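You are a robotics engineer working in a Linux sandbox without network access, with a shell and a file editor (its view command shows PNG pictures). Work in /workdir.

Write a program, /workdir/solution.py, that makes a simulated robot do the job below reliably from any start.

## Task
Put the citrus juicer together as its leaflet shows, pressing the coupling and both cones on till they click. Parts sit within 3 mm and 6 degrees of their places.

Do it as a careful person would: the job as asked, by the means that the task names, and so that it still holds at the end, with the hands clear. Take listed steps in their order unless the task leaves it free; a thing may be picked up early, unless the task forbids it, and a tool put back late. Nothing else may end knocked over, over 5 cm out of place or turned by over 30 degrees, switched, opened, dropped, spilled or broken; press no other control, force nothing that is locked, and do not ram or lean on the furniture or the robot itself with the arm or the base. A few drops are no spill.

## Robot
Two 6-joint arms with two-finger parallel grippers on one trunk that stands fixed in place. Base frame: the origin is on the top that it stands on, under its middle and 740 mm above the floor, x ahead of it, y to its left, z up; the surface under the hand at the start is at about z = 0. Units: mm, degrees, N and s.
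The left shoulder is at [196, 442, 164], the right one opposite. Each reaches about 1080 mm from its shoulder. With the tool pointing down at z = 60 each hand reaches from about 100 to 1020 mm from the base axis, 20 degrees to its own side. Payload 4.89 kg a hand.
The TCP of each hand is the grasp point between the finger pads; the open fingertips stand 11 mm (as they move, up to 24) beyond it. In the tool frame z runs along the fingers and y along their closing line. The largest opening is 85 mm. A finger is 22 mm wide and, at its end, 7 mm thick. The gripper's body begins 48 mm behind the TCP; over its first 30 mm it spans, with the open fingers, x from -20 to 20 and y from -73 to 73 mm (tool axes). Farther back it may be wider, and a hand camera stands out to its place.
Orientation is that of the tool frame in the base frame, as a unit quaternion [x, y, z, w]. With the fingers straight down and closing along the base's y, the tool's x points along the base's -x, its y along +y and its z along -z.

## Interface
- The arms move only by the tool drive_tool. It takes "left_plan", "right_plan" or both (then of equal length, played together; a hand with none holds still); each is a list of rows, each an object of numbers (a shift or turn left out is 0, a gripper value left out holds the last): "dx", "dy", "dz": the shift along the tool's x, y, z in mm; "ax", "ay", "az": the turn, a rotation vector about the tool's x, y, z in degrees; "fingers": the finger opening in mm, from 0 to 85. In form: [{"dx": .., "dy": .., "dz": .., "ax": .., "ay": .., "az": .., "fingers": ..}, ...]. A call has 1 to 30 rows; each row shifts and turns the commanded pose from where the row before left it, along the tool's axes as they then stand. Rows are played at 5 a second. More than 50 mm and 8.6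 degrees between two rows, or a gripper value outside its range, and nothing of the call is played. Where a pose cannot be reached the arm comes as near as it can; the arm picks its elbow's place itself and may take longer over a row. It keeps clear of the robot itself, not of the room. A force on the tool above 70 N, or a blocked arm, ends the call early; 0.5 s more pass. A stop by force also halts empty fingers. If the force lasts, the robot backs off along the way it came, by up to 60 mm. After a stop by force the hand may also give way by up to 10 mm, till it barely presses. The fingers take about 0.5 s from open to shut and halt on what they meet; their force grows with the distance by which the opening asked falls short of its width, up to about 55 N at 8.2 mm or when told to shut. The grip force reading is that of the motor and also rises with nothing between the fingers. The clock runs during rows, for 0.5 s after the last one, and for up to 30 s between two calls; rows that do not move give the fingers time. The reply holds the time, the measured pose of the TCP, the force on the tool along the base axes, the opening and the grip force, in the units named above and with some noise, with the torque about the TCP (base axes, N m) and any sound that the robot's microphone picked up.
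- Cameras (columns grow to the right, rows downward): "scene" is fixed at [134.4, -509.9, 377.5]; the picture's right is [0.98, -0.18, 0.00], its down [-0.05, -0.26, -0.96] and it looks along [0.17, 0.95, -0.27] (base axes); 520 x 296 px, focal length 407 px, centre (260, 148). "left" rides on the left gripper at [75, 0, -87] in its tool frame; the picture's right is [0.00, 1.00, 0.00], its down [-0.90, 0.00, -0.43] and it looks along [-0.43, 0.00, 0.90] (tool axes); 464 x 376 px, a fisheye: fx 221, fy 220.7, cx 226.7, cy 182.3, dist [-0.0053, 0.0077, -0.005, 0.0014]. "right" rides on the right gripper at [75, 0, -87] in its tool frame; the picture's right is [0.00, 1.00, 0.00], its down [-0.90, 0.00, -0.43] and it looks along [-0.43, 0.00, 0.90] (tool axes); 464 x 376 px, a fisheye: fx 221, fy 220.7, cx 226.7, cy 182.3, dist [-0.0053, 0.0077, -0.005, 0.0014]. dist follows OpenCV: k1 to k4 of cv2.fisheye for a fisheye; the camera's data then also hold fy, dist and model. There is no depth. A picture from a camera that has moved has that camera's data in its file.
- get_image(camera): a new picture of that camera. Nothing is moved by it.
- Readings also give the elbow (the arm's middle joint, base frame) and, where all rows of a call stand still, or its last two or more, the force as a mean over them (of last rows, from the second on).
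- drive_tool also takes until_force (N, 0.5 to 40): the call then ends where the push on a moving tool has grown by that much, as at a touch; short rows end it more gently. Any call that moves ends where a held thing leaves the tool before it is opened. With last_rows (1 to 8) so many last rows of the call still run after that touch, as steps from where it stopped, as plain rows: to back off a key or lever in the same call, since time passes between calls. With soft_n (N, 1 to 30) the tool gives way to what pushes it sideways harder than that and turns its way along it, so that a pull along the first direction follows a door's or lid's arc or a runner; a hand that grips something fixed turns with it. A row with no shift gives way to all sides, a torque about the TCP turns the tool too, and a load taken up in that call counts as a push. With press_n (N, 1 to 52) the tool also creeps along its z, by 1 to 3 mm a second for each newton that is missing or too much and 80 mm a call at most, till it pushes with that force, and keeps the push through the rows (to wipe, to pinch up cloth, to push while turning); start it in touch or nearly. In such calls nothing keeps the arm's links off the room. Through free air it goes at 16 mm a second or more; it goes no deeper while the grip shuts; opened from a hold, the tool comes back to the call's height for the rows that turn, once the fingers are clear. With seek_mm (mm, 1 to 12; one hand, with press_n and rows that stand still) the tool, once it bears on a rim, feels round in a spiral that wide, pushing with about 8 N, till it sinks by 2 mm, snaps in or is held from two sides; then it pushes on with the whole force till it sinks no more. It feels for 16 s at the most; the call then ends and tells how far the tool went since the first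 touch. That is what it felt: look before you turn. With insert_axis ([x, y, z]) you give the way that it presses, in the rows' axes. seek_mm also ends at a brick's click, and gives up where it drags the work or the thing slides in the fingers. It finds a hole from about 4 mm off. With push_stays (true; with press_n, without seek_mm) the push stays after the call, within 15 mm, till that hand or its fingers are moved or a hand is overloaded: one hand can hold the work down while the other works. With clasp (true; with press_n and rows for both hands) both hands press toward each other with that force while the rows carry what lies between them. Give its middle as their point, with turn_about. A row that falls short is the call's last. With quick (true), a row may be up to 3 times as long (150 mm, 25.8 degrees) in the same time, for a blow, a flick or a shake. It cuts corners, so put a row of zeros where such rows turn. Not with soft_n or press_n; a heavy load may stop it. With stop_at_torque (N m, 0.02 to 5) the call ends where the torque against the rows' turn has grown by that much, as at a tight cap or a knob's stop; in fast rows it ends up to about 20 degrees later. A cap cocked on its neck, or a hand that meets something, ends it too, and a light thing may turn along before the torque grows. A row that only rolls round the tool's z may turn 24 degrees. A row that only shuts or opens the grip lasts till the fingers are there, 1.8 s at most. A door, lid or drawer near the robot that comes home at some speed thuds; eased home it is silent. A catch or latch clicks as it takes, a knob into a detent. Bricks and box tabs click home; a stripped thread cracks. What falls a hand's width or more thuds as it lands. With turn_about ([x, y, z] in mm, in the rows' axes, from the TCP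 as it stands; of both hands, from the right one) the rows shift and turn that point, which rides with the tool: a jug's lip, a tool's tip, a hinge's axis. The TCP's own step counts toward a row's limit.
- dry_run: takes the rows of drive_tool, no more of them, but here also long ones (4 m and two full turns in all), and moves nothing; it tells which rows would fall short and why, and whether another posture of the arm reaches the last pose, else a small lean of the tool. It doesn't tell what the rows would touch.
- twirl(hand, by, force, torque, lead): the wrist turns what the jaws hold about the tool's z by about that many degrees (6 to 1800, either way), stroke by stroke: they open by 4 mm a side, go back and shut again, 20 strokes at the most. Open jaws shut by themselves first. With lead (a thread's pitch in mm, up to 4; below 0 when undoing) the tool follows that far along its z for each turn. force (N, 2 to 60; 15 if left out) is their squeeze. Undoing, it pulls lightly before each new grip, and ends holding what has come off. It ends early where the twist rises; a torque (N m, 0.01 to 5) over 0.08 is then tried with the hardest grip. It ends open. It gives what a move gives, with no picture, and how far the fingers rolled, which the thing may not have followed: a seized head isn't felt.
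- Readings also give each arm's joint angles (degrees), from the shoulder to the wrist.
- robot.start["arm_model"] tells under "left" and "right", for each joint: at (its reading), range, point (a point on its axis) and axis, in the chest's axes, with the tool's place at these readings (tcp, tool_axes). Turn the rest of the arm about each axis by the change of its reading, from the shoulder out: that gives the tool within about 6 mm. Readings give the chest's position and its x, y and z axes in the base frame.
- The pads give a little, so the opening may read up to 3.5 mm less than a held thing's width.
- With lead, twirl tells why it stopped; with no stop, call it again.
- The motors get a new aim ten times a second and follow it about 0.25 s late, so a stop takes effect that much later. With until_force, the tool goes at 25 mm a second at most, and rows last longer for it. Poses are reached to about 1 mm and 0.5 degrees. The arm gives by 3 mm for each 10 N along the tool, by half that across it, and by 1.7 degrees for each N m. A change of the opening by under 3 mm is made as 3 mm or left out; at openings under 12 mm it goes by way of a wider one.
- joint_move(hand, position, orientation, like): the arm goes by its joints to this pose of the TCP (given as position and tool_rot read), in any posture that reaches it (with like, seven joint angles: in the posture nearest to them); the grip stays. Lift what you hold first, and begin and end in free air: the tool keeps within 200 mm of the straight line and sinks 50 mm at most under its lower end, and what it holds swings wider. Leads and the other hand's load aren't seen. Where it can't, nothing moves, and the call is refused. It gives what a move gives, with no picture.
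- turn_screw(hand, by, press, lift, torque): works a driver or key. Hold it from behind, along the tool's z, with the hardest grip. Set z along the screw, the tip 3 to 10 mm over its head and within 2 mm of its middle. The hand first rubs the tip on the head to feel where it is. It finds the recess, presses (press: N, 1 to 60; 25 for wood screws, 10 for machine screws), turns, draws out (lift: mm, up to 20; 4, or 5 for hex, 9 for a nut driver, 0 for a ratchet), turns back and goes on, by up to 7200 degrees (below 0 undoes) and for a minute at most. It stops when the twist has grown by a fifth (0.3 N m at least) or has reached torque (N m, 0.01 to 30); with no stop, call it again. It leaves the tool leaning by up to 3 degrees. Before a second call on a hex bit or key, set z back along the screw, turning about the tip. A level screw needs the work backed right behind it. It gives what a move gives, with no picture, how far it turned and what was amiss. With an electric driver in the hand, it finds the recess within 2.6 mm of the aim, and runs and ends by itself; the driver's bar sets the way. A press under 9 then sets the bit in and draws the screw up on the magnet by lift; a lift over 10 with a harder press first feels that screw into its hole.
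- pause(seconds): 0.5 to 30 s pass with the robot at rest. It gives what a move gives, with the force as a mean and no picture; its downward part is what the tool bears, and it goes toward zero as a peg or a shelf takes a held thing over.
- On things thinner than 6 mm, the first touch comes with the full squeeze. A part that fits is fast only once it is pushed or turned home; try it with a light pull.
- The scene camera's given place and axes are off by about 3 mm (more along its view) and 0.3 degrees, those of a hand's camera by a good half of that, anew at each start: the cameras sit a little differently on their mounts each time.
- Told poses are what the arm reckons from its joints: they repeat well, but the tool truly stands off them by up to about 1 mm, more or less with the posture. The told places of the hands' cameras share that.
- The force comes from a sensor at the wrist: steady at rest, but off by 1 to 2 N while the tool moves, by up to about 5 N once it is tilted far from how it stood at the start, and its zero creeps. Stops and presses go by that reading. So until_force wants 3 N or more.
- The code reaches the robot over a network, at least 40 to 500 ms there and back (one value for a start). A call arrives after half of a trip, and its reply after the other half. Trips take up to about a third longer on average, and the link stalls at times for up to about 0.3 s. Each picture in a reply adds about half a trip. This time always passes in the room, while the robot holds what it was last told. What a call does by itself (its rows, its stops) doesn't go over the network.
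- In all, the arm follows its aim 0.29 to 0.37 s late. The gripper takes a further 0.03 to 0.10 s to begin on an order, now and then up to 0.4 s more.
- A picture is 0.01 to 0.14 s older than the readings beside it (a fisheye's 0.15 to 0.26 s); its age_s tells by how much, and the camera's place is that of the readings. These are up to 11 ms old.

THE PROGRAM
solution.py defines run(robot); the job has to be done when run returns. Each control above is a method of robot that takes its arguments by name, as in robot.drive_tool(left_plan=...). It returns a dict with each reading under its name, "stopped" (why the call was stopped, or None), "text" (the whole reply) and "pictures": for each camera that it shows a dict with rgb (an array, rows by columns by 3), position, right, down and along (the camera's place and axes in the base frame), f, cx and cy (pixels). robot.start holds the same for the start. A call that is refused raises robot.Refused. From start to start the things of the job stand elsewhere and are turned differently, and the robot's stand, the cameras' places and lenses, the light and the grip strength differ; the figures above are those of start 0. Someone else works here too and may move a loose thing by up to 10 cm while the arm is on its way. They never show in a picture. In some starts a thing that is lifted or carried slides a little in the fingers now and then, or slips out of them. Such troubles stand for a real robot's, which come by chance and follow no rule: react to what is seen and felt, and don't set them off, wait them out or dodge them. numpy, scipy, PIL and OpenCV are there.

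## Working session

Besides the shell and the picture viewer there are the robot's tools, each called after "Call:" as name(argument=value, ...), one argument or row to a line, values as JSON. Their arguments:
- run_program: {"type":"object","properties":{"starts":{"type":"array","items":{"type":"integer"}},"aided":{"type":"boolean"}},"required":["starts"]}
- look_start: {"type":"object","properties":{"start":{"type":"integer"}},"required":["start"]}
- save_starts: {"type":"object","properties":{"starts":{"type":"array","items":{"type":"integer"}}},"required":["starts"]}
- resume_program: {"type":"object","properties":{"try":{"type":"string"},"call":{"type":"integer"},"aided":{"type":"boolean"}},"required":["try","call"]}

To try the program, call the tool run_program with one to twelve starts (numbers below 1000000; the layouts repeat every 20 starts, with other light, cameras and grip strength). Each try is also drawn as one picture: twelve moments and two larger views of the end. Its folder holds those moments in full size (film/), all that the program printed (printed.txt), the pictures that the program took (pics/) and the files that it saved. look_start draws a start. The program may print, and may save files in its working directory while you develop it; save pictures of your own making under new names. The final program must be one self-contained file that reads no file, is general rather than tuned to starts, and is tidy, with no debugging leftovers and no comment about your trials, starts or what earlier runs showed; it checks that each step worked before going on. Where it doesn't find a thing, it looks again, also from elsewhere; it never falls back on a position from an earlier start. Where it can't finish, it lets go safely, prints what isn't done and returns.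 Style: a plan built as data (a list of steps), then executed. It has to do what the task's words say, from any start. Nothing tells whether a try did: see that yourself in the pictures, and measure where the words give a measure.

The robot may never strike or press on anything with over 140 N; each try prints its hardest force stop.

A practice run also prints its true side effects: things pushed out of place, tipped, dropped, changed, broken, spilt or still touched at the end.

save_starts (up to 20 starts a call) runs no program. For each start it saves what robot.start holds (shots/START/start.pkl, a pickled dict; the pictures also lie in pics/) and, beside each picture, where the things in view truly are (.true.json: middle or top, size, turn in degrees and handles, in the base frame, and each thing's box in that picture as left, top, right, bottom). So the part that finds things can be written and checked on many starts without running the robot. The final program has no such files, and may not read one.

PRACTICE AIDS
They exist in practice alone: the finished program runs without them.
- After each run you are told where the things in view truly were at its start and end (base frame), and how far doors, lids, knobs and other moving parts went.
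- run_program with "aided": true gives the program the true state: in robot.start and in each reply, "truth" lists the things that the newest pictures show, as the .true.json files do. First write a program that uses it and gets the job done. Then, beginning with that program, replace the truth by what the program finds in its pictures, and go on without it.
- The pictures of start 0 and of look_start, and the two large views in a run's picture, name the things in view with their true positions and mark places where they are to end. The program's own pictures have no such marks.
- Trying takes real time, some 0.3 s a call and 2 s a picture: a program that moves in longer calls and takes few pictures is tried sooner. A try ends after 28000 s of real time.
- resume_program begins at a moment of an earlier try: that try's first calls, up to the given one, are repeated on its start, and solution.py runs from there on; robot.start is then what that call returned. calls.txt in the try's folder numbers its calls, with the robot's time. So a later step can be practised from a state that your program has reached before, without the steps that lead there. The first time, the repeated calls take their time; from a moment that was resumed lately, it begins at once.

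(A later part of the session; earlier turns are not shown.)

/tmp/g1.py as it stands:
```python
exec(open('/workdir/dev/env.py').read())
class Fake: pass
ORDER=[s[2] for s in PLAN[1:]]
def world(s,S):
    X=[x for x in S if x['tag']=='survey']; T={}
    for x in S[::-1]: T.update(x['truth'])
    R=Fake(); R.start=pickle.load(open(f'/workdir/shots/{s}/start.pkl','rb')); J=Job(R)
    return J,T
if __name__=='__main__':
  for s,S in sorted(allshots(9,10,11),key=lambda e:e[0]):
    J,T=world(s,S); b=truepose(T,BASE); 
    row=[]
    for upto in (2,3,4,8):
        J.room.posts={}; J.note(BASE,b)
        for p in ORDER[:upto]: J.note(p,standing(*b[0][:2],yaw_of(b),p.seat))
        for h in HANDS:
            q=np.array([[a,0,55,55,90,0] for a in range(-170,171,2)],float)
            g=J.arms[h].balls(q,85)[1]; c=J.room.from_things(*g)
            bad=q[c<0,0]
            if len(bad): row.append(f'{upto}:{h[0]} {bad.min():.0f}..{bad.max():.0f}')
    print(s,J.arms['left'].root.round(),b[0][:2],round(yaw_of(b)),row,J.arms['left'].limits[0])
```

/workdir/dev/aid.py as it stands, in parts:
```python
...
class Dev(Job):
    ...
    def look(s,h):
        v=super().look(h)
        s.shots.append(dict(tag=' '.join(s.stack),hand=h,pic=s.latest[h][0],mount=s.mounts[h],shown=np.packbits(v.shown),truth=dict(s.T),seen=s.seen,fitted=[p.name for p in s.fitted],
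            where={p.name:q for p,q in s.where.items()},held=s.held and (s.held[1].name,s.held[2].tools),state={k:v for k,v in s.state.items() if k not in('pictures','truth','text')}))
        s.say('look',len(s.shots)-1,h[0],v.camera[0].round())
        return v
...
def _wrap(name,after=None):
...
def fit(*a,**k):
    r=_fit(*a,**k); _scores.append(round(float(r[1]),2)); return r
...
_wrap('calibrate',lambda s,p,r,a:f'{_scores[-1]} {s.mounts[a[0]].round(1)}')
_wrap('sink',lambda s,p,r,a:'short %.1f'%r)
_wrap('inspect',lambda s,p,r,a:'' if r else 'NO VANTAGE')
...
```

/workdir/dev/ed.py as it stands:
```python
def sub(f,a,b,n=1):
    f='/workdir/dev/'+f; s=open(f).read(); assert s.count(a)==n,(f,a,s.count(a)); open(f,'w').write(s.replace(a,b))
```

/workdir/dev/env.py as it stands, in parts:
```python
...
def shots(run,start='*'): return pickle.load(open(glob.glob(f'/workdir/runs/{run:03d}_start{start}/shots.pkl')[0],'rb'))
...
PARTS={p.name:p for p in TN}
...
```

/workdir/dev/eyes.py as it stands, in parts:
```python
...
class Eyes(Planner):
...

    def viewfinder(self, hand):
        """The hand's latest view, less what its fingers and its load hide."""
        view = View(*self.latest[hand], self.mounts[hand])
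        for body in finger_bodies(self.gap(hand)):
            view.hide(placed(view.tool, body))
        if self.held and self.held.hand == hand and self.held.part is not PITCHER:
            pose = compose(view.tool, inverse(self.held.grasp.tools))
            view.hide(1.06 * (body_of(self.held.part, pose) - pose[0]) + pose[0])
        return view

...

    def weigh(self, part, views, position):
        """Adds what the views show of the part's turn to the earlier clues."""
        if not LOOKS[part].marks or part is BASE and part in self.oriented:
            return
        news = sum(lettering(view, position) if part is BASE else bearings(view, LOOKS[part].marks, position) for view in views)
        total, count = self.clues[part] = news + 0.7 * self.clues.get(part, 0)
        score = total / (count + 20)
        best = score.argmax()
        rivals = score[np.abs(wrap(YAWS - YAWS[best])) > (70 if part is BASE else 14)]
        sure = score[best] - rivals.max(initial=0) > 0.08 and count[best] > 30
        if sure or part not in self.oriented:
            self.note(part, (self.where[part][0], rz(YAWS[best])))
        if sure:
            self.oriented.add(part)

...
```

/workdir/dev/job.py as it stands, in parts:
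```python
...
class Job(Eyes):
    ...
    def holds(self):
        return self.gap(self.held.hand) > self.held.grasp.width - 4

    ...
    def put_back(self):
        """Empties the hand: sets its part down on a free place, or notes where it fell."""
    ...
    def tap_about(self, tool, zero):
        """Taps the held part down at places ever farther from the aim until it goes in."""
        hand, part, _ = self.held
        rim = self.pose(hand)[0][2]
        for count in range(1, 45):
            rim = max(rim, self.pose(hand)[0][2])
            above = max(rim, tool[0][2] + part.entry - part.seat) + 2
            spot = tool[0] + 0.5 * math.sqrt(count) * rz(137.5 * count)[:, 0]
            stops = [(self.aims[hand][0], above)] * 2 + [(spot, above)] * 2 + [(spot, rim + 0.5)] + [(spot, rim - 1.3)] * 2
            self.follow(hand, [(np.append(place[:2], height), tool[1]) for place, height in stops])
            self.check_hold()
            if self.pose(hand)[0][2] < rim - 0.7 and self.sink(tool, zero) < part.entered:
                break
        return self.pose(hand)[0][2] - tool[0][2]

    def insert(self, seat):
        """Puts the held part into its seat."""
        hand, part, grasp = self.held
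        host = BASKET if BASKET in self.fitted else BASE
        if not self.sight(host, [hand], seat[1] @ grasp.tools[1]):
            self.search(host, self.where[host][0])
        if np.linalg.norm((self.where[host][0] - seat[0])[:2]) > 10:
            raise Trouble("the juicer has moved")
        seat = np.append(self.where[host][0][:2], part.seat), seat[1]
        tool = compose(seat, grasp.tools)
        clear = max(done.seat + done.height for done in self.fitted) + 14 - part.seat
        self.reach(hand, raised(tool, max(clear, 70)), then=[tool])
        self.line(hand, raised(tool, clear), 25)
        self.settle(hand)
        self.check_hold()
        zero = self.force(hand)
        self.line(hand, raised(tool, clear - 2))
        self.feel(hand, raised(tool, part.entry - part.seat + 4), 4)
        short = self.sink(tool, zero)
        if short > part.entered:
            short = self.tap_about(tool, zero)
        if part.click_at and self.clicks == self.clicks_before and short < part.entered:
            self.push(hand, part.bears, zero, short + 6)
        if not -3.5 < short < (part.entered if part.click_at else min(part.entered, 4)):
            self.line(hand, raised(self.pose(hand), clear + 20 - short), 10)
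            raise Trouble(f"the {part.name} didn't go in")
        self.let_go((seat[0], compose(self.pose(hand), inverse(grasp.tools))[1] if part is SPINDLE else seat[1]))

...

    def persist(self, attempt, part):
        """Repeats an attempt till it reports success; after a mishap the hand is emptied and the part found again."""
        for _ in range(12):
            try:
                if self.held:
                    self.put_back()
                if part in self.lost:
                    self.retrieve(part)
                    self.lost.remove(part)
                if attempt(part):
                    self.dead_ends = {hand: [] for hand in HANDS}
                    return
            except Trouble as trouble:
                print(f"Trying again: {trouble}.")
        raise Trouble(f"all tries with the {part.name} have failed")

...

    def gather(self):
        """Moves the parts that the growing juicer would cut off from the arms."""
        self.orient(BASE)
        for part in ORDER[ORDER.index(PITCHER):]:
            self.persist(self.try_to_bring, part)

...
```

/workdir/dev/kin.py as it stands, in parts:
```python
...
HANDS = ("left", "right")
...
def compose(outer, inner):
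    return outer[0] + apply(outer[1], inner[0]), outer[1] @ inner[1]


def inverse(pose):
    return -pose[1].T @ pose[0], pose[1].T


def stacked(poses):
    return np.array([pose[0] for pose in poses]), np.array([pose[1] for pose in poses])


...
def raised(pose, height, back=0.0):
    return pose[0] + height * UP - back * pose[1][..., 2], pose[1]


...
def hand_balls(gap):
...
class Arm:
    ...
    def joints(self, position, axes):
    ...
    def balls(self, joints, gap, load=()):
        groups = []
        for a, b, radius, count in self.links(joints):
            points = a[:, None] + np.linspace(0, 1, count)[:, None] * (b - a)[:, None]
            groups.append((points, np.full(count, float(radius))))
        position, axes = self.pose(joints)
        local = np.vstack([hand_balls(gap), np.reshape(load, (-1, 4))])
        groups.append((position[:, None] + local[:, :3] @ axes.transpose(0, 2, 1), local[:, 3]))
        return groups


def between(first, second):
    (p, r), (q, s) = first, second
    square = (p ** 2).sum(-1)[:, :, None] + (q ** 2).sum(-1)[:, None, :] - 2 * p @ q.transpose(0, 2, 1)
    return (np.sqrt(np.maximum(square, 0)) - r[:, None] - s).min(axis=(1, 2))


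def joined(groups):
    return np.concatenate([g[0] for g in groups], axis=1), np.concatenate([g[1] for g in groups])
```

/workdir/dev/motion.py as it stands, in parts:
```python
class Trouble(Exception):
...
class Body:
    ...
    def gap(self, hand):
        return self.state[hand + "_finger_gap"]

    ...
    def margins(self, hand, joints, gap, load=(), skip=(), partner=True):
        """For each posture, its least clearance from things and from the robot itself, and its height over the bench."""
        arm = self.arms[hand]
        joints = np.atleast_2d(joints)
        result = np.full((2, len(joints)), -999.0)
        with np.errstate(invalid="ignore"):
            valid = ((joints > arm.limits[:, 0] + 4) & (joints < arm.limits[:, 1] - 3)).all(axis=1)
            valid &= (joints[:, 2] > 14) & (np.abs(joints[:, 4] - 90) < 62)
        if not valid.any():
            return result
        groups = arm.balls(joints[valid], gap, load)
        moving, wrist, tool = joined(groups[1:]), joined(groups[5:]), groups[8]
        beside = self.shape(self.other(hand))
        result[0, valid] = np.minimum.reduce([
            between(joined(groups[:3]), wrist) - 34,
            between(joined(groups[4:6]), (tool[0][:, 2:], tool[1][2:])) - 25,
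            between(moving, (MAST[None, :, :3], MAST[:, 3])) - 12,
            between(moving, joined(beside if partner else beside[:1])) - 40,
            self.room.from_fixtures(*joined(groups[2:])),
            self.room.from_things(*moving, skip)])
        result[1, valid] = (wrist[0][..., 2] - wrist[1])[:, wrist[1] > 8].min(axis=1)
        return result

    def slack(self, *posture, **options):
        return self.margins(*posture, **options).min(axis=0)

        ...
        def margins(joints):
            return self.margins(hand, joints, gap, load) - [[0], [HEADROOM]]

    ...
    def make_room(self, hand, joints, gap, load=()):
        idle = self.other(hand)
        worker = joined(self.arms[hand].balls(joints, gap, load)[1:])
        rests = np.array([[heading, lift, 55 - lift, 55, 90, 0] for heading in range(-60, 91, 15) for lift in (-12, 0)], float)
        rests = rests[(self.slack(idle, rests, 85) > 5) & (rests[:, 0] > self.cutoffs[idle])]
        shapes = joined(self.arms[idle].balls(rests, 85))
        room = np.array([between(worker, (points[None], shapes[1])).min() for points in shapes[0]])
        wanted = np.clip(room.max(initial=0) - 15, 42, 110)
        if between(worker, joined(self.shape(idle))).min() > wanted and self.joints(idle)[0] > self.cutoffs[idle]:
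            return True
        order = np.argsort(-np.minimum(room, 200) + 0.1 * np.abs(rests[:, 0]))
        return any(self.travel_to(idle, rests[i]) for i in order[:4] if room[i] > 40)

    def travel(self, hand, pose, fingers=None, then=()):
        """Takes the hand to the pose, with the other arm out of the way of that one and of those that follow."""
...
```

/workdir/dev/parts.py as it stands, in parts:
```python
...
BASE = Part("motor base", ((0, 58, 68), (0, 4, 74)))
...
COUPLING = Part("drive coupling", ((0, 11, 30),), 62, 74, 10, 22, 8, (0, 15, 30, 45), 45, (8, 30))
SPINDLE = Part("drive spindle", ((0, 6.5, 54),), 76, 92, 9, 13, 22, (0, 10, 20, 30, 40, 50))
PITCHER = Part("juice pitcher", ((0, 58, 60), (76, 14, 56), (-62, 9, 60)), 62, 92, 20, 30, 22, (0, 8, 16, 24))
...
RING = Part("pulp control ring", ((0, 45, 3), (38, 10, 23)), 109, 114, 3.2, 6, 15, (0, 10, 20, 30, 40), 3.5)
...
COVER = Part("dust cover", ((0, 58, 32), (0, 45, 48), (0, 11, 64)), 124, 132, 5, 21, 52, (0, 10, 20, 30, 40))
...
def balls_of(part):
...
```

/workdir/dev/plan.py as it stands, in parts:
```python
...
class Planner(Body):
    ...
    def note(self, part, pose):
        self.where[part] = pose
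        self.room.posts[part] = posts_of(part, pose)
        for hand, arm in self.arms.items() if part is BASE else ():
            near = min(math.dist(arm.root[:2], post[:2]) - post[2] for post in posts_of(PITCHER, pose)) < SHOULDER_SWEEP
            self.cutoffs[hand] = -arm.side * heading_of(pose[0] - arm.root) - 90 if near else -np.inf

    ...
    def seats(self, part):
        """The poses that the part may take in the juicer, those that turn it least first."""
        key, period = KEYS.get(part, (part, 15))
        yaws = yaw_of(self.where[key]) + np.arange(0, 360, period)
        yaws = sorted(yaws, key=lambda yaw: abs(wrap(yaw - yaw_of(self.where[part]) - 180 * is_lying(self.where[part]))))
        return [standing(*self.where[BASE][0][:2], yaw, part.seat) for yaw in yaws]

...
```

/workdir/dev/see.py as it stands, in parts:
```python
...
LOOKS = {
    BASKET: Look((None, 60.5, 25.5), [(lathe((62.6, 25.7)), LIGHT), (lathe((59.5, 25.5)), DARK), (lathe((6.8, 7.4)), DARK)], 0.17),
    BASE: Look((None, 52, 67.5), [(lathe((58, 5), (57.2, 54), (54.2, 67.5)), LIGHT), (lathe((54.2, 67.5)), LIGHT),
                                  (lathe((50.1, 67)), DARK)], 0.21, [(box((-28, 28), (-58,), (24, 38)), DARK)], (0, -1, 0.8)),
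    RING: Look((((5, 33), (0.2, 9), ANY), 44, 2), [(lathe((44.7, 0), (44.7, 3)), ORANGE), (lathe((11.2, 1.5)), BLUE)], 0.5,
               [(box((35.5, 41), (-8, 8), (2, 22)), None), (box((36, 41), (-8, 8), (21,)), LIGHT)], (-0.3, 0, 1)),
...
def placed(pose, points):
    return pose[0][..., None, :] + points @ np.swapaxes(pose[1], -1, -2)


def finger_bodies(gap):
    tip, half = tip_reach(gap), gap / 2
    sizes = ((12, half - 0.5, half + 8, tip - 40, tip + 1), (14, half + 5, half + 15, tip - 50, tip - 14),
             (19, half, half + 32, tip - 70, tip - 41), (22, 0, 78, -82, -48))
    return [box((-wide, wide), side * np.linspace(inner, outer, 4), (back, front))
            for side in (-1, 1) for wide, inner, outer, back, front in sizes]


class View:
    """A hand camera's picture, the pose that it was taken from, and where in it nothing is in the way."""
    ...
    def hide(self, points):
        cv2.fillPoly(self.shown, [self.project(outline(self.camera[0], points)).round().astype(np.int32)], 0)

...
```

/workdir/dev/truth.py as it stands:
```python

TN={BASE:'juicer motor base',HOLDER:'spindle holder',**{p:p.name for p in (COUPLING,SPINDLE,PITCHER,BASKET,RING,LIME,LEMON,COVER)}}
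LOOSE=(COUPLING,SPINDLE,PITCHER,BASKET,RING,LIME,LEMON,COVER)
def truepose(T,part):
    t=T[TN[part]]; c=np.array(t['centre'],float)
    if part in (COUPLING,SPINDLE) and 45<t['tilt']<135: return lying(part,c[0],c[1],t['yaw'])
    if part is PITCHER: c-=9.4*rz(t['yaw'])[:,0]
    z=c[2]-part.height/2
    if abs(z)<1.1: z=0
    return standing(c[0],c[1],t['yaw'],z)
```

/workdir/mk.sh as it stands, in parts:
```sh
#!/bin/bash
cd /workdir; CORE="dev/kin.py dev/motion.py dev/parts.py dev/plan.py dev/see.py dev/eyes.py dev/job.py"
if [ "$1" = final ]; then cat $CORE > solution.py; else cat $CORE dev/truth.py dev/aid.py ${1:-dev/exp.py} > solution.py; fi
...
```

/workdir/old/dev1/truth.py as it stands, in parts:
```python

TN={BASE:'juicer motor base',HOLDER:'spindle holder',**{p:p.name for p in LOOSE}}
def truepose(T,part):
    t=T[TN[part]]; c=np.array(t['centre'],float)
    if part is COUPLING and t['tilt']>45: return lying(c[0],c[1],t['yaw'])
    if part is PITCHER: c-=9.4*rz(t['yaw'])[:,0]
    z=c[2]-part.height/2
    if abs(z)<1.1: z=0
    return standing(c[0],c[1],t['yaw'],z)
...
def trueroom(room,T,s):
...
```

```bash
cd /workdir && cat /tmp/g2.py | head -50; cat > /tmp/h3.py <<'E'
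exec(open('/workdir/dev/env.py').read())
S=shots(25,11)
x=[s for s in S if s['held'] and 'pitcher' in s['held'][0]][0]
J=Job(_R); J.state=x['state']; J.room.wall=920; J.room.leaflet=(540,400); J.room.right_end=-40
for n,q in x['where'].items():
    if n!='juice pitcher': J.note(PARTS[n],q)
J.fitted=[BASE,COUPLING,SPINDLE]
tools=x['held'][1]; balls=balls_of(PITCHER); load=np.column_stack([(balls[:,:3]-tools[0])@tools[1],balls[:,3]])
tool=compose(J.seats(PITCHER)[0],tools)
print(J.cutoffs,J.joints('left'),J.joints('right'))
q=J.arms['right'].joints(*stacked([raised(tool,82),tool])); print(q.round())
for L in (load,()):
    worker=joined(J.arms['right'].balls(q,30,L)[1:])
    rests=np.array([[heading,lift,55-lift,55,90,0] for heading in range(-60,121,15) for lift in (-12,0)],float)
    sl=J.slack('left',rests,85)
    shapes=joined(J.arms['left'].balls(rests,85))
    room=np.array([between(worker,(p[None],shapes[1])).min() for p in shapes[0]])
    print([(int(r[0]),int(r[1]),int(a),int(b)) for r,a,b in zip(rests,sl,room)])
    print(J.margins('right',q,30,L,partner=False,skip=J.fitted))
E
python3 /tmp/h3.py; grep survey runs/025_start11/log.txt
```

```text
exec(open('/tmp/g1.py').read().replace('__main__','x').replace("ORDER=[s[2] for s in PLAN[1:]]",""))
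W={0:806,5:1007,9:1052,1:554,10:551,11:857,2:551,3:851,4:752,6:647,7:548,8:551,12:551,13:551,14:953,15:650,16:857,17:854,18:551,19:953}
if __name__=='__main__':
  for s,S in sorted(allshots(9,10,11),key=lambda e:e[0]):
    J,T=world(s,S); J.room.wall=W[s]; J.room.leaflet=(540,W[s]-455); J.room.right_end=W[s]-960
    for p in TN:
        if p is not SPINDLE: J.take_note(p,truepose(T,p))
    t0=time.time(); row=[]
    for p in ORDER[3:]:
        if not J.ahead(p).picks(p):
            c=J.choose(p); row.append(f'GATHER {p.name} {c.hand} {c.goal[0].round()}'); J.note(p,c.goal)
    for p in ORDER[1:]:
        for k in range(4):
            try: c=J.choose(p)
            except Trouble as e: row.append(str(e)); break
            t=compose(J.where[p],c.grasp.tools); row.append(c.hand[0]+('' if c.to_seat else '*')+'%.0f'%np.degrees(np.arccos(min(1,-t[1][2,2])))); J.note(p,c.goal)
            if c.to_seat: break
        J.fitted.append(p)
    print(s,{h:round(v) for h,v in J.cutoffs.items() if v>-999},' '.join(row),'%.0fs'%(time.time()-t0),flush=True)
  32  survey  wall 854.0 leaflet (np.float64(489.0), np.float64(401.0))Traceback (most recent call last):
  File "/tmp/h3.py", line 9, in <module>
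    tool=compose(J.seats(PITCHER)[0],tools)
                 ~~~~~~~^^^^^^^^^
  File "<string>", line 70, in seats
  File "<string>", line 70, in <lambda>
KeyError: Part(name='juice pitcher', posts=((0, 58, 60), (76, 14, 56), (-62, 9, 60)), seat=62, entry=92, entered=20, width=30, grip_at=22, leans=(0, 8, 16, 24), bears=9.0, click_at=())
```

```bash
cd /workdir && sed -i "s/    if n!='juice pitcher': J.note/    J.note/; s/J.room.wall=920; J.room.leaflet=(540,400); J.room.right_end=-40/J.room.wall=854; J.room.leaflet=(489,401); J.room.right_end=854-960/; s/^J.fitted=/del J.room.posts[PITCHER]; J.fitted=/" /tmp/h3.py && python3 /tmp/h3.py
```

```text
{'left': -55.46849545735512, 'right': -inf} [74.7  0.4 54.2 54.3 89.8 -0.1] [ 72.   30.5  82.  112.4  90.  -91.7]
[[ 69.  37.  63. 101.  90. -95.]
 [ 69.  40.  70. 111.  90. -95.]]
[(-60, -12, -96, -82), (-60, 0, -61, -82), (-45, -12, -109, -81), (-45, 0, -90, -81), (-30, -12, -100, -51), (-30, 0, -103, -51), (-15, -12, -71, -23), (-15, 0, -83, -23), (0, -12, -38, 0), (0, 0, -50, 0), (15, -12, 1, 16), (15, 0, -14, 16), (30, -12, 22, 30), (30, 0, 20, 30), (45, -12, 38, 30), (45, 0, 38, 30), (60, -12, 52, 30), (60, 0, 25, 30), (75, -12, 38, 30), (75, 0, 31, 30), (90, -12, -3, 30), (90, 0, -43, 30), (105, -12, 14, 30), (105, 0, -50, 30), (120, -12, 52, 30), (120, 0, 30, 30)]
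[[ -9.22628814  -9.23649412]
 [139.5         57.5       ]]
[(-60, -12, -96, -63), (-60, 0, -61, -63), (-45, -12, -109, -51), (-45, 0, -90, -51), (-30, -12, -100, -22), (-30, 0, -103, -26), (-15, -12, -71, 13), (-15, 0, -83, -2), (0, -12, -38, 54), (0, 0, -50, 30), (15, -12, 1, 74), (15, 0, -14, 64), (30, -12, 22, 63), (30, 0, 20, 78), (45, -12, 38, 67), (45, 0, 38, 52), (60, -12, 52, 78), (60, 0, 25, 53), (75, -12, 38, 78), (75, 0, 31, 46), (90, -12, -3, 78), (90, 0, -43, 76), (105, -12, 14, 78), (105, 0, -50, 78), (120, -12, 52, 78), (120, 0, 30, 78)]
[[ 47.88564071  38.31376397]
 [182.35       100.35      ]]
```

```bash
cd /workdir && cat dev/ed.py && cat > /tmp/e1.py <<'E'
exec(open('/workdir/dev/ed.py').read())
sub('kin.py','''        local = np.vstack([hand_balls(gap), np.reshape(load, (-1, 4))])
        groups.append((position[:, None] + local[:, :3] @ axes.transpose(0, 2, 1), local[:, 3]))
        return groups
''','''        for local in (hand_balls(gap), np.reshape(load, (-1, 4))):
            groups.append((position[:, None] + local[:, :3] @ axes.transpose(0, 2, 1), local[:, 3]))
        return groups
''')
sub('kin.py','''def joined(groups):''','''def slimmed(groups):
    """The arm's balls with its load made smaller: the robot keeps a wide berth of itself, but not of what it holds."""
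    return [*groups[:-1], (groups[-1][0], groups[-1][1] - 28)]


def joined(groups):''')
sub('motion.py','''        moving, wrist, tool = joined(groups[1:]), joined(groups[5:]), groups[8]
''','''        moving, wrist, tool = joined(groups[1:]), joined(groups[5:]), joined(groups[8:])
''')
sub('motion.py','between(joined(groups[:3]), wrist) - 34,','between(joined(groups[:3]), joined(slimmed(groups[5:]))) - 34,')
sub('motion.py','between(moving, joined(beside if partner else beside[:1])) - 40,','between(joined(slimmed(groups[1:])), joined(beside if partner else beside[:1])) - 40,')
sub('motion.py','worker = joined(self.arms[hand].balls(joints, gap, load)[1:])','worker = joined(slimmed(self.arms[hand].balls(joints, gap, load)[1:]))')
sub('eyes.py','''    def viewfinder(self, hand):
        """The hand's latest view, less what its fingers and its load hide."""
        view = View(*self.latest[hand], self.mounts[hand])
        for body in finger_bodies(self.gap(hand)):
            view.hide(placed(view.tool, body))
''','''    def past_fingers(self, hand):
        view = View(*self.latest[hand], self.mounts[hand])
        for body in finger_bodies(self.gap(hand)):
            view.hide(placed(view.tool, body))
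        return view

    def viewfinder(self, hand):
        """The hand's latest view, less what its fingers and its load hide."""
        view = self.past_fingers(hand)
''')
sub('eyes.py','''    def weigh(self, part, views, position):''','''    def slide(self):
        """How far the held part has slid down in the fingers, where that shows clearly."""
        hand, part, grasp = self.held
        pose = compose(self.look(hand).tool, inverse(grasp.tools))
        seen, _ = fit([self.past_fingers(hand)], LOOKS[part].outlines, raised(pose, -4), [[0, 0, 7, 0, 0, 0]])
        drop = pose[0][2] - seen[0][2]
        return drop if drop > 2.5 else 0.0

    def weigh(self, part, views, position):''')
sub('job.py','''        if short > part.entered:
            short = self.tap_about(tool, zero)
''','''        if part in (RING, COVER) and short > 3:
            tool = raised(tool, self.slide())
            short = self.pose(hand)[0][2] - tool[0][2]
        if short > part.entered:
            short = self.tap_about(tool, zero)
''')
sub('job.py','''            rim = max(rim, self.pose(hand)[0][2])
''','''            level = self.pose(hand)[0][2]
            rim = level if level < rim - 12 else max(rim, level)
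''')
sub('job.py','''        if self.held:
            self.put_back()
        for hand in HANDS:
            if self.pose(hand)[0][2] < 260:
                self.travel(hand, raised(self.pose(hand), 260 - self.pose(hand)[0][2]))
''','''        self.persist(self.try_to_rise)
''')
sub('job.py','''    def gather(self):''','''    def try_to_rise(self, _):
        for hand in HANDS:
            if self.pose(hand)[0][2] < 260:
                self.travel(hand, raised(self.pose(hand), 260 - self.pose(hand)[0][2]))
        return True

    def gather(self):''')
sub('job.py','def persist(self, attempt, part):','def persist(self, attempt, part=None):')
sub('job.py','''raise Trouble(f"all tries with the {part.name} have failed")''','''raise Trouble("twelve tries have failed")''')
sub('aid.py',"_wrap('sink',","_wrap('slide',lambda s,p,r,a:'%.1f'%r)\n_wrap('sink',")
E
python3 /tmp/e1.py && ./mk.sh && python3 /tmp/h3.py | cut -c1-400
```

```text
def sub(f,a,b,n=1):
    f='/workdir/dev/'+f; s=open(f).read(); assert s.count(a)==n,(f,a,s.count(a)); open(f,'w').write(s.replace(a,b))
1639 solution.py
{'left': -55.46849545735512, 'right': -inf} [74.7  0.4 54.2 54.3 89.8 -0.1] [ 72.   30.5  82.  112.4  90.  -91.7]
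[[ 69.  37.  63. 101.  90. -95.]
 [ 69.  40.  70. 111.  90. -95.]]
[(-60, -12, -96, -82), (-60, 0, -61, -82), (-45, -12, -109, -81), (-45, 0, -90, -81), (-30, -12, -100, -51), (-30, 0, -103, -51), (-15, -12, -71, -23), (-15, 0, -83, -23), (0, -12, -38, 0), (0, 0, -50, 0), (15, -12, 1, 16), (15, 0, -14, 16), (30, -12, 22, 30), (30, 0, 20, 30), (45, -12, 38, 30), (45, 0, 38, 30), (60, -12, 52, 30), (60, 0, 25, 30), (75, -12, 38, 30), (75, 0, 31, 30), (90, -12, -3, 
[[ 18.77371186  18.76350588]
 [139.5         57.5       ]]
[(-60, -12, -96, -63), (-60, 0, -61, -63), (-45, -12, -109, -51), (-45, 0, -90, -51), (-30, -12, -100, -22), (-30, 0, -103, -26), (-15, -12, -71, 13), (-15, 0, -83, -2), (0, -12, -38, 54), (0, 0, -50, 30), (15, -12, 1, 74), (15, 0, -14, 64), (30, -12, 22, 63), (30, 0, 20, 78), (45, -12, 38, 67), (45, 0, 38, 52), (60, -12, 52, 78), (60, 0, 25, 53), (75, -12, 38, 78), (75, 0, 31, 46), (90, -12, -3, 
[[ 47.88564071  38.31376397]
 [182.35       100.35      ]]
```

Call:
run_program(
  starts=[7,8,9,10,11,12,13,14],
  aided=true,
)

```text
start 7: the program ran to its end; ended at 594 s after 430 calls; force stops 0; side effects: none; picture: runs/026_start7/film.png
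truly, at the start (base frame, mm): juicer motor base middle [141.0, 146.0, 37.0], turned -168.0 degrees; drive spindle middle [347.0, 231.0, 31.0], turned -84.0 degrees; juice pitcher middle [364.0, 86.0, 30.0], turned -169.0 degrees; pulp basket middle [531.0, -238.0, 13.0], turned -76.0 degrees; pulp control ring middle [146.0, -30.0, 12.0], turned -35.0 degrees; dust cover middle [485.0, 412.0, 32.0], turned 14.0 degrees; drive coupling middle [428.0, -42.0, 11.0], turned 83.0 degrees; lime cone middle [342.0, -93.0, 17.0], turned -154.0 degrees; lemon cone middle [319.0, 357.0, 23.0], turned -117.0 degrees; spindle holder middle [347.0, 231.0, 9.0], turned -84.0 degrees; citrus juicer leaflet middle [633.0, 74.0, 133.0], turned -89.0 degrees
truly, at the end (base frame, mm): juicer motor base middle [140.0, 147.0, 37.0], turned -168.0 degrees; drive spindle middle [140.0, 147.0, 103.0], turned -81.0 degrees; juice pitcher middle [131.0, 144.0, 92.0], turned -167.0 degrees; pulp basket middle [140.0, 148.0, 119.0], turned -77.0 degrees; pulp control ring middle [140.0, 147.0, 121.0], turned -166.0 degrees; dust cover middle [141.0, 148.0, 157.0], turned 14.0 degrees; drive coupling middle [140.0, 147.0, 77.0], turned -81.0 degrees; lemon cone middle [140.0, 147.0, 142.0], turned -148.0 degrees; spindle holder middle [347.0, 231.0, 9.0], turned -84.0 degrees

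start 8: the program ran to its end; ended at 653 s after 382 calls; force stops 0; side effects: none; picture: runs/026_start8/film.png
truly, at the start (base frame, mm): juicer motor base middle [376.0, 10.0, 37.0], turned 174.0 degrees; drive spindle middle [271.0, 198.0, 31.0], turned -98.0 degrees; juice pitcher middle [433.0, 313.0, 30.0], turned 1.0 degrees; pulp basket middle [284.0, -234.0, 13.0], turned 160.0 degrees; pulp control ring middle [128.0, -50.0, 12.0], turned -36.0 degrees; dust cover middle [252.0, 405.0, 32.0], turned -76.0 degrees; drive coupling middle [169.0, 217.0, 11.0], turned 124.0 degrees; lime cone middle [493.0, -136.0, 17.0], turned -130.0 degrees; lemon cone middle [221.0, 93.0, 23.0], turned -167.0 degrees; citrus juicer leaflet middle [640.0, 100.0, 133.0], turned -90.0 degrees; spindle holder middle [271.0, 197.0, 9.0], turned -98.0 degrees
truly, at the end (base frame, mm): juicer motor base middle [376.0, 10.0, 37.0], turned 174.0 degrees; juice pitcher middle [367.0, 11.0, 92.0], turned 173.0 degrees; pulp basket middle [377.0, 10.0, 119.0], turned 160.0 degrees; pulp control ring middle [376.0, 10.0, 121.0], turned 174.0 degrees; dust cover middle [376.0, 10.0, 157.0], turned -76.0 degrees; lime cone middle [376.0, 9.0, 133.0], turned -130.0 degrees; lemon cone middle [376.0, 10.0, 142.0], turned -167.0 degrees; spindle holder middle [271.0, 197.0, 9.0], turned -98.0 degrees; citrus juicer leaflet middle [640.0, 100.0, 133.0], turned -90.0 degrees

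start 9: the program ran to its end; ended at 1204 s after 1019 calls; force stops 0; side effects: none; picture: runs/026_start9/film.png
truly, at the start (base frame, mm): juicer motor base middle [355.0, 537.0, 37.0], turned 37.0 degrees; drive spindle middle [304.0, 688.0, 31.0], turned -105.0 degrees; juice pitcher middle [124.0, 799.0, 30.0], turned 176.0 degrees; pulp basket middle [418.0, 356.0, 13.0], turned -91.0 degrees; pulp control ring middle [410.0, 214.0, 12.0], turned 8.0 degrees; dust cover middle [416.0, 923.0, 32.0], turned -156.0 degrees; drive coupling middle [216.0, 364.0, 11.0], turned -118.0 degrees; lime cone middle [227.0, 443.0, 17.0], turned -28.0 degrees; lemon cone middle [207.0, 618.0, 23.0], turned -160.0 degrees; stand post middle [276.0, 3.0, 51.0], turned -90.0 degrees; glass vase middle [361.0, -55.0, 50.0], turned -90.0 degrees; glass vase middle [441.0, -55.0, 50.0], turned -90.0 degrees; brass thumb nut middle [326.0, 75.0, 8.0], turned -90.0 degrees; stand post middle [276.0, -53.0, 51.0], turned -90.0 degrees; brass thumb nut middle [271.0, 75.0, 8.0], turned -90.0 degrees; post holder middle [276.0, -25.0, 10.0], turned -90.0 degrees
truly, at the end (base frame, mm): juicer motor base middle [355.0, 537.0, 37.0], turned 37.0 degrees; juice pitcher middle [362.0, 541.0, 92.0], turned 36.0 degrees; pulp basket middle [354.0, 534.0, 119.0], turned -90.0 degrees; pulp control ring middle [446.0, 230.0, 3.0], turned 7.0 degrees; dust cover middle [416.0, 923.0, 32.0], turned -156.0 degrees; lime cone middle [227.0, 443.0, 17.0], turned -28.0 degrees; lemon cone middle [207.0, 618.0, 23.0], turned -160.0 degrees; brass thumb nut middle [326.0, 75.0, 8.0], turned -90.0 degrees; brass thumb nut middle [271.0, 75.0, 8.0], turned -90.0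 degrees; stand post middle [276.0, 3.0, 51.0], turned -90.0 degrees; glass vase middle [441.0, -55.0, 50.0], turned -90.0 degrees; glass vase middle [361.0, -55.0, 50.0], turned -90.0 degrees; stand post middle [276.0, -53.0, 51.0], turned -90.0 degrees; post holder middle [276.0, -25.0, 10.0], turned -90.0 degrees; citrus juicer leaflet middle [638.0, 543.0, 133.0], turned -90.0 degrees; glass vase middle [494.0, -130.0, 50.0], turned -90.0 degrees

start 10: the program ran to its end; ended at 562 s after 429 calls; force stops 0; side effects: none; picture: runs/026_start10/film.png
truly, at the start (base frame, mm): juicer motor base middle [395.0, 120.0, 37.0], turned 77.0 degrees; drive spindle middle [242.0, 199.0, 31.0], turned -91.0 degrees; juice pitcher middle [432.0, 272.0, 30.0], turned -1.0 degrees; pulp basket middle [435.0, -71.0, 13.0], turned 89.0 degrees; pulp control ring middle [451.0, -234.0, 12.0], turned 105.0 degrees; dust cover middle [461.0, 427.0, 32.0], turned 179.0 degrees; drive coupling middle [238.0, -104.0, 11.0], turned 171.0 degrees; lime cone middle [506.0, 80.0, 17.0], turned 95.0 degrees; lemon cone middle [275.0, 49.0, 23.0], turned 97.0 degrees; citrus juicer leaflet middle [640.0, 100.0, 133.0], turned -90.0 degrees; spindle holder middle [242.0, 199.0, 9.0], turned -91.0 degrees; brass thumb nut middle [326.0, -425.0, 8.0], turned -90.0 degrees
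truly, at the end (base frame, mm): juicer motor base middle [395.0, 120.0, 37.0], turned 77.0 degrees; juice pitcher middle [398.0, 130.0, 92.0], turned 72.0 degrees; pulp basket middle [396.0, 120.0, 119.0], turned 89.0 degrees; pulp control ring middle [396.0, 121.0, 121.0], turned 72.0 degrees; dust cover middle [394.0, 121.0, 157.0], turned 179.0 degrees; lemon cone middle [395.0, 120.0, 142.0], turned 123.0 degrees; citrus juicer leaflet middle [640.0, 100.0, 133.0], turned -90.0 degrees; spindle holder middle [242.0, 199.0, 9.0], turned -91.0 degrees

start 11: the program ran to its end; ended at 685 s after 480 calls; force stops 0; side effects: none; picture: runs/026_start11/film.png
truly, at the start (base frame, mm): juicer motor base middle [206.0, 319.0, 37.0], turned 163.0 degrees; drive spindle middle [177.0, 478.0, 31.0], turned -72.0 degrees; juice pitcher middle [378.0, 569.0, 30.0], turned -2.0 degrees; pulp basket middle [388.0, 187.0, 13.0], turned 103.0 degrees; pulp control ring middle [99.0, 160.0, 12.0], turned 177.0 degrees; dust cover middle [172.0, 703.0, 32.0], turned -117.0 degrees; drive coupling middle [264.0, 198.0, 11.0], turned 158.0 degrees; lime cone middle [437.0, 402.0, 17.0], turned -149.0 degrees; lemon cone middle [345.0, 443.0, 23.0], turned -62.0 degrees; citrus juicer leaflet middle [590.0, 400.0, 133.0], turned -90.0 degrees; spindle holder middle [177.0, 478.0, 9.0], turned -72.0 degrees; brass thumb nut middle [276.0, -125.0, 8.0], turned -90.0 degrees; brass thumb nut middle [221.0, -125.0, 8.0], turned -90.0 degrees; glass vase middle [391.0, -255.0, 50.0], turned -90.0 degrees; stand post middle [226.0, -197.0, 51.0], turned -90.0 degrees
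truly, at the end (base frame, mm): juicer motor base middle [206.0, 319.0, 37.0], turned 163.0 degrees; drive spindle middle [206.0, 319.0, 103.0], turned -80.0 degrees; juice pitcher middle [197.0, 323.0, 92.0], turned 164.0 degrees; pulp basket middle [206.0, 320.0, 119.0], turned 107.0 degrees; pulp control ring middle [207.0, 321.0, 121.0], turned 164.0 degrees; dust cover middle [206.0, 321.0, 157.0], turned -117.0 degrees; lime cone middle [206.0, 320.0, 133.0], turned -134.0 degrees; lemon cone middle [206.0, 320.0, 142.0], turned -31.0 degrees; spindle holder middle [177.0, 479.0, 9.0], turned -72.0 degrees; citrus juicer leaflet middle [590.0, 400.0, 133.0], turned -90.0 degrees

start 12: the program ran to its end; ended at 518 s after 387 calls; force stops 0; side effects: none; picture: runs/026_start12/film.png
truly, at the start (base frame, mm): juicer motor base middle [344.0, 52.0, 37.0], turned -55.0 degrees; drive spindle middle [316.0, 193.0, 31.0], turned -106.0 degrees; juice pitcher middle [456.0, 275.0, 30.0], turned 0.0 degrees; pulp basket middle [561.0, -189.0, 13.0], turned -87.0 degrees; pulp control ring middle [267.0, -250.0, 12.0], turned 81.0 degrees; dust cover middle [264.0, 388.0, 32.0], turned -62.0 degrees; drive coupling middle [280.0, 268.0, 11.0], turned 10.0 degrees; lime cone middle [493.0, 41.0, 17.0], turned 92.0 degrees; lemon cone middle [224.0, 191.0, 23.0], turned -112.0 degrees; citrus juicer leaflet middle [644.0, 112.0, 133.0], turned -91.0 degrees; spindle holder middle [316.0, 193.0, 9.0], turned -106.0 degrees
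truly, at the end (base frame, mm): juicer motor base middle [266.0, 48.0, 37.0], turned -55.0 degrees; juice pitcher middle [272.0, 40.0, 92.0], turned -55.0 degrees; pulp basket middle [266.0, 48.0, 119.0], turned -87.0 degrees; pulp control ring middle [266.0, 48.0, 121.0], turned -54.0 degrees; dust cover middle [265.0, 47.0, 157.0], turned -62.0 degrees; lime cone middle [266.0, 48.0, 133.0], turned 79.0 degrees; lemon cone middle [266.0, 48.0, 142.0], turned -109.0 degrees; spindle holder middle [316.0, 193.0, 9.0], turned -106.0 degrees; citrus juicer leaflet middle [644.0, 112.0, 133.0], turned -91.0 degrees

start 13: the program ran to its end; ended at 1092 s after 717 calls; force stops 0; side effects: none; picture: runs/026_start13/film.png
truly, at the start (base frame, mm): juicer motor base middle [410.0, 100.0, 37.0], turned 78.0 degrees; drive spindle middle [263.0, 168.0, 31.0], turned -77.0 degrees; juice pitcher middle [409.0, 310.0, 30.0], turned 8.0 degrees; pulp basket middle [452.0, -113.0, 13.0], turned -87.0 degrees; pulp control ring middle [233.0, -225.0, 12.0], turned 55.0 degrees; dust cover middle [581.0, 425.0, 32.0], turned 174.0 degrees; drive coupling middle [298.0, -27.0, 11.0], turned 138.0 degrees; lime cone middle [227.0, -58.0, 17.0], turned 89.0 degrees; lemon cone middle [214.0, 58.0, 23.0], turned 63.0 degrees; citrus juicer leaflet middle [640.0, 100.0, 133.0], turned -90.0 degrees
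truly, at the end (base frame, mm): juicer motor base middle [410.0, 100.0, 37.0], turned 78.0 degrees; juice pitcher middle [413.0, 108.0, 92.0], turned 75.0 degrees; pulp basket middle [410.0, 98.0, 119.0], turned -87.0 degrees; pulp control ring middle [409.0, 98.0, 121.0], turned 78.0 degrees; dust cover middle [581.0, 425.0, 32.0], turned 174.0 degrees; lime cone middle [226.0, -142.0, 15.0], turned 133.0 degrees; lemon cone middle [214.0, 58.0, 23.0], turned 63.0 degrees; brass thumb nut middle [271.0, -425.0, 8.0], turned -90.0 degrees; brass thumb nut middle [326.0, -425.0, 8.0], turned -90.0 degrees; spindle holder middle [263.0, 168.0, 9.0], turned -77.0 degrees; stand post middle [276.0, -497.0, 51.0], turned -90.0 degrees

start 14: the program ran to its end; ended at 510 s after 362 calls; force stops 0; side effects: none; picture: runs/026_start14/film.png
truly, at the start (base frame, mm): juicer motor base middle [410.0, 485.0, 37.0], turned 53.0 degrees; drive spindle middle [277.0, 487.0, 31.0], turned -91.0 degrees; juice pitcher middle [408.0, 679.0, 30.0], turned 11.0 degrees; pulp basket middle [432.0, 277.0, 13.0], turned -176.0 degrees; pulp control ring middle [245.0, 201.0, 12.0], turned -53.0 degrees; dust cover middle [415.0, 837.0, 32.0], turned 77.0 degrees; drive coupling middle [412.0, 156.0, 11.0], turned -141.0 degrees; lime cone middle [259.0, 311.0, 17.0], turned 21.0 degrees; lemon cone middle [289.0, 827.0, 23.0], turned 133.0 degrees; brass thumb nut middle [326.0, -25.0, 8.0], turned -90.0 degrees; stand post middle [276.0, -97.0, 51.0], turned -90.0 degrees; brass thumb nut middle [271.0, -25.0, 8.0], turned -90.0 degrees; glass vase middle [361.0, -155.0, 50.0], turned -90.0 degrees; glass vase middle [441.0, -155.0, 50.0],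 turned -90.0 degrees; stand post middle [276.0, -153.0, 51.0], turned -90.0 degrees; post holder middle [276.0, -125.0, 10.0], turned -90.0 degrees
truly, at the end (base frame, mm): juicer motor base middle [410.0, 485.0, 37.0], turned 53.0 degrees; juice pitcher middle [416.0, 492.0, 92.0], turned 54.0 degrees; pulp basket middle [410.0, 485.0, 119.0], turned -175.0 degrees; pulp control ring middle [410.0, 486.0, 121.0], turned 54.0 degrees; dust cover middle [411.0, 484.0, 157.0], turned 80.0 degrees; lemon cone middle [411.0, 485.0, 142.0], turned 134.0 degrees; spindle holder middle [277.0, 487.0, 9.0], turned -91.0 degrees; citrus juicer leaflet middle [646.0, 494.0, 133.0], turned -92.0 degrees
```

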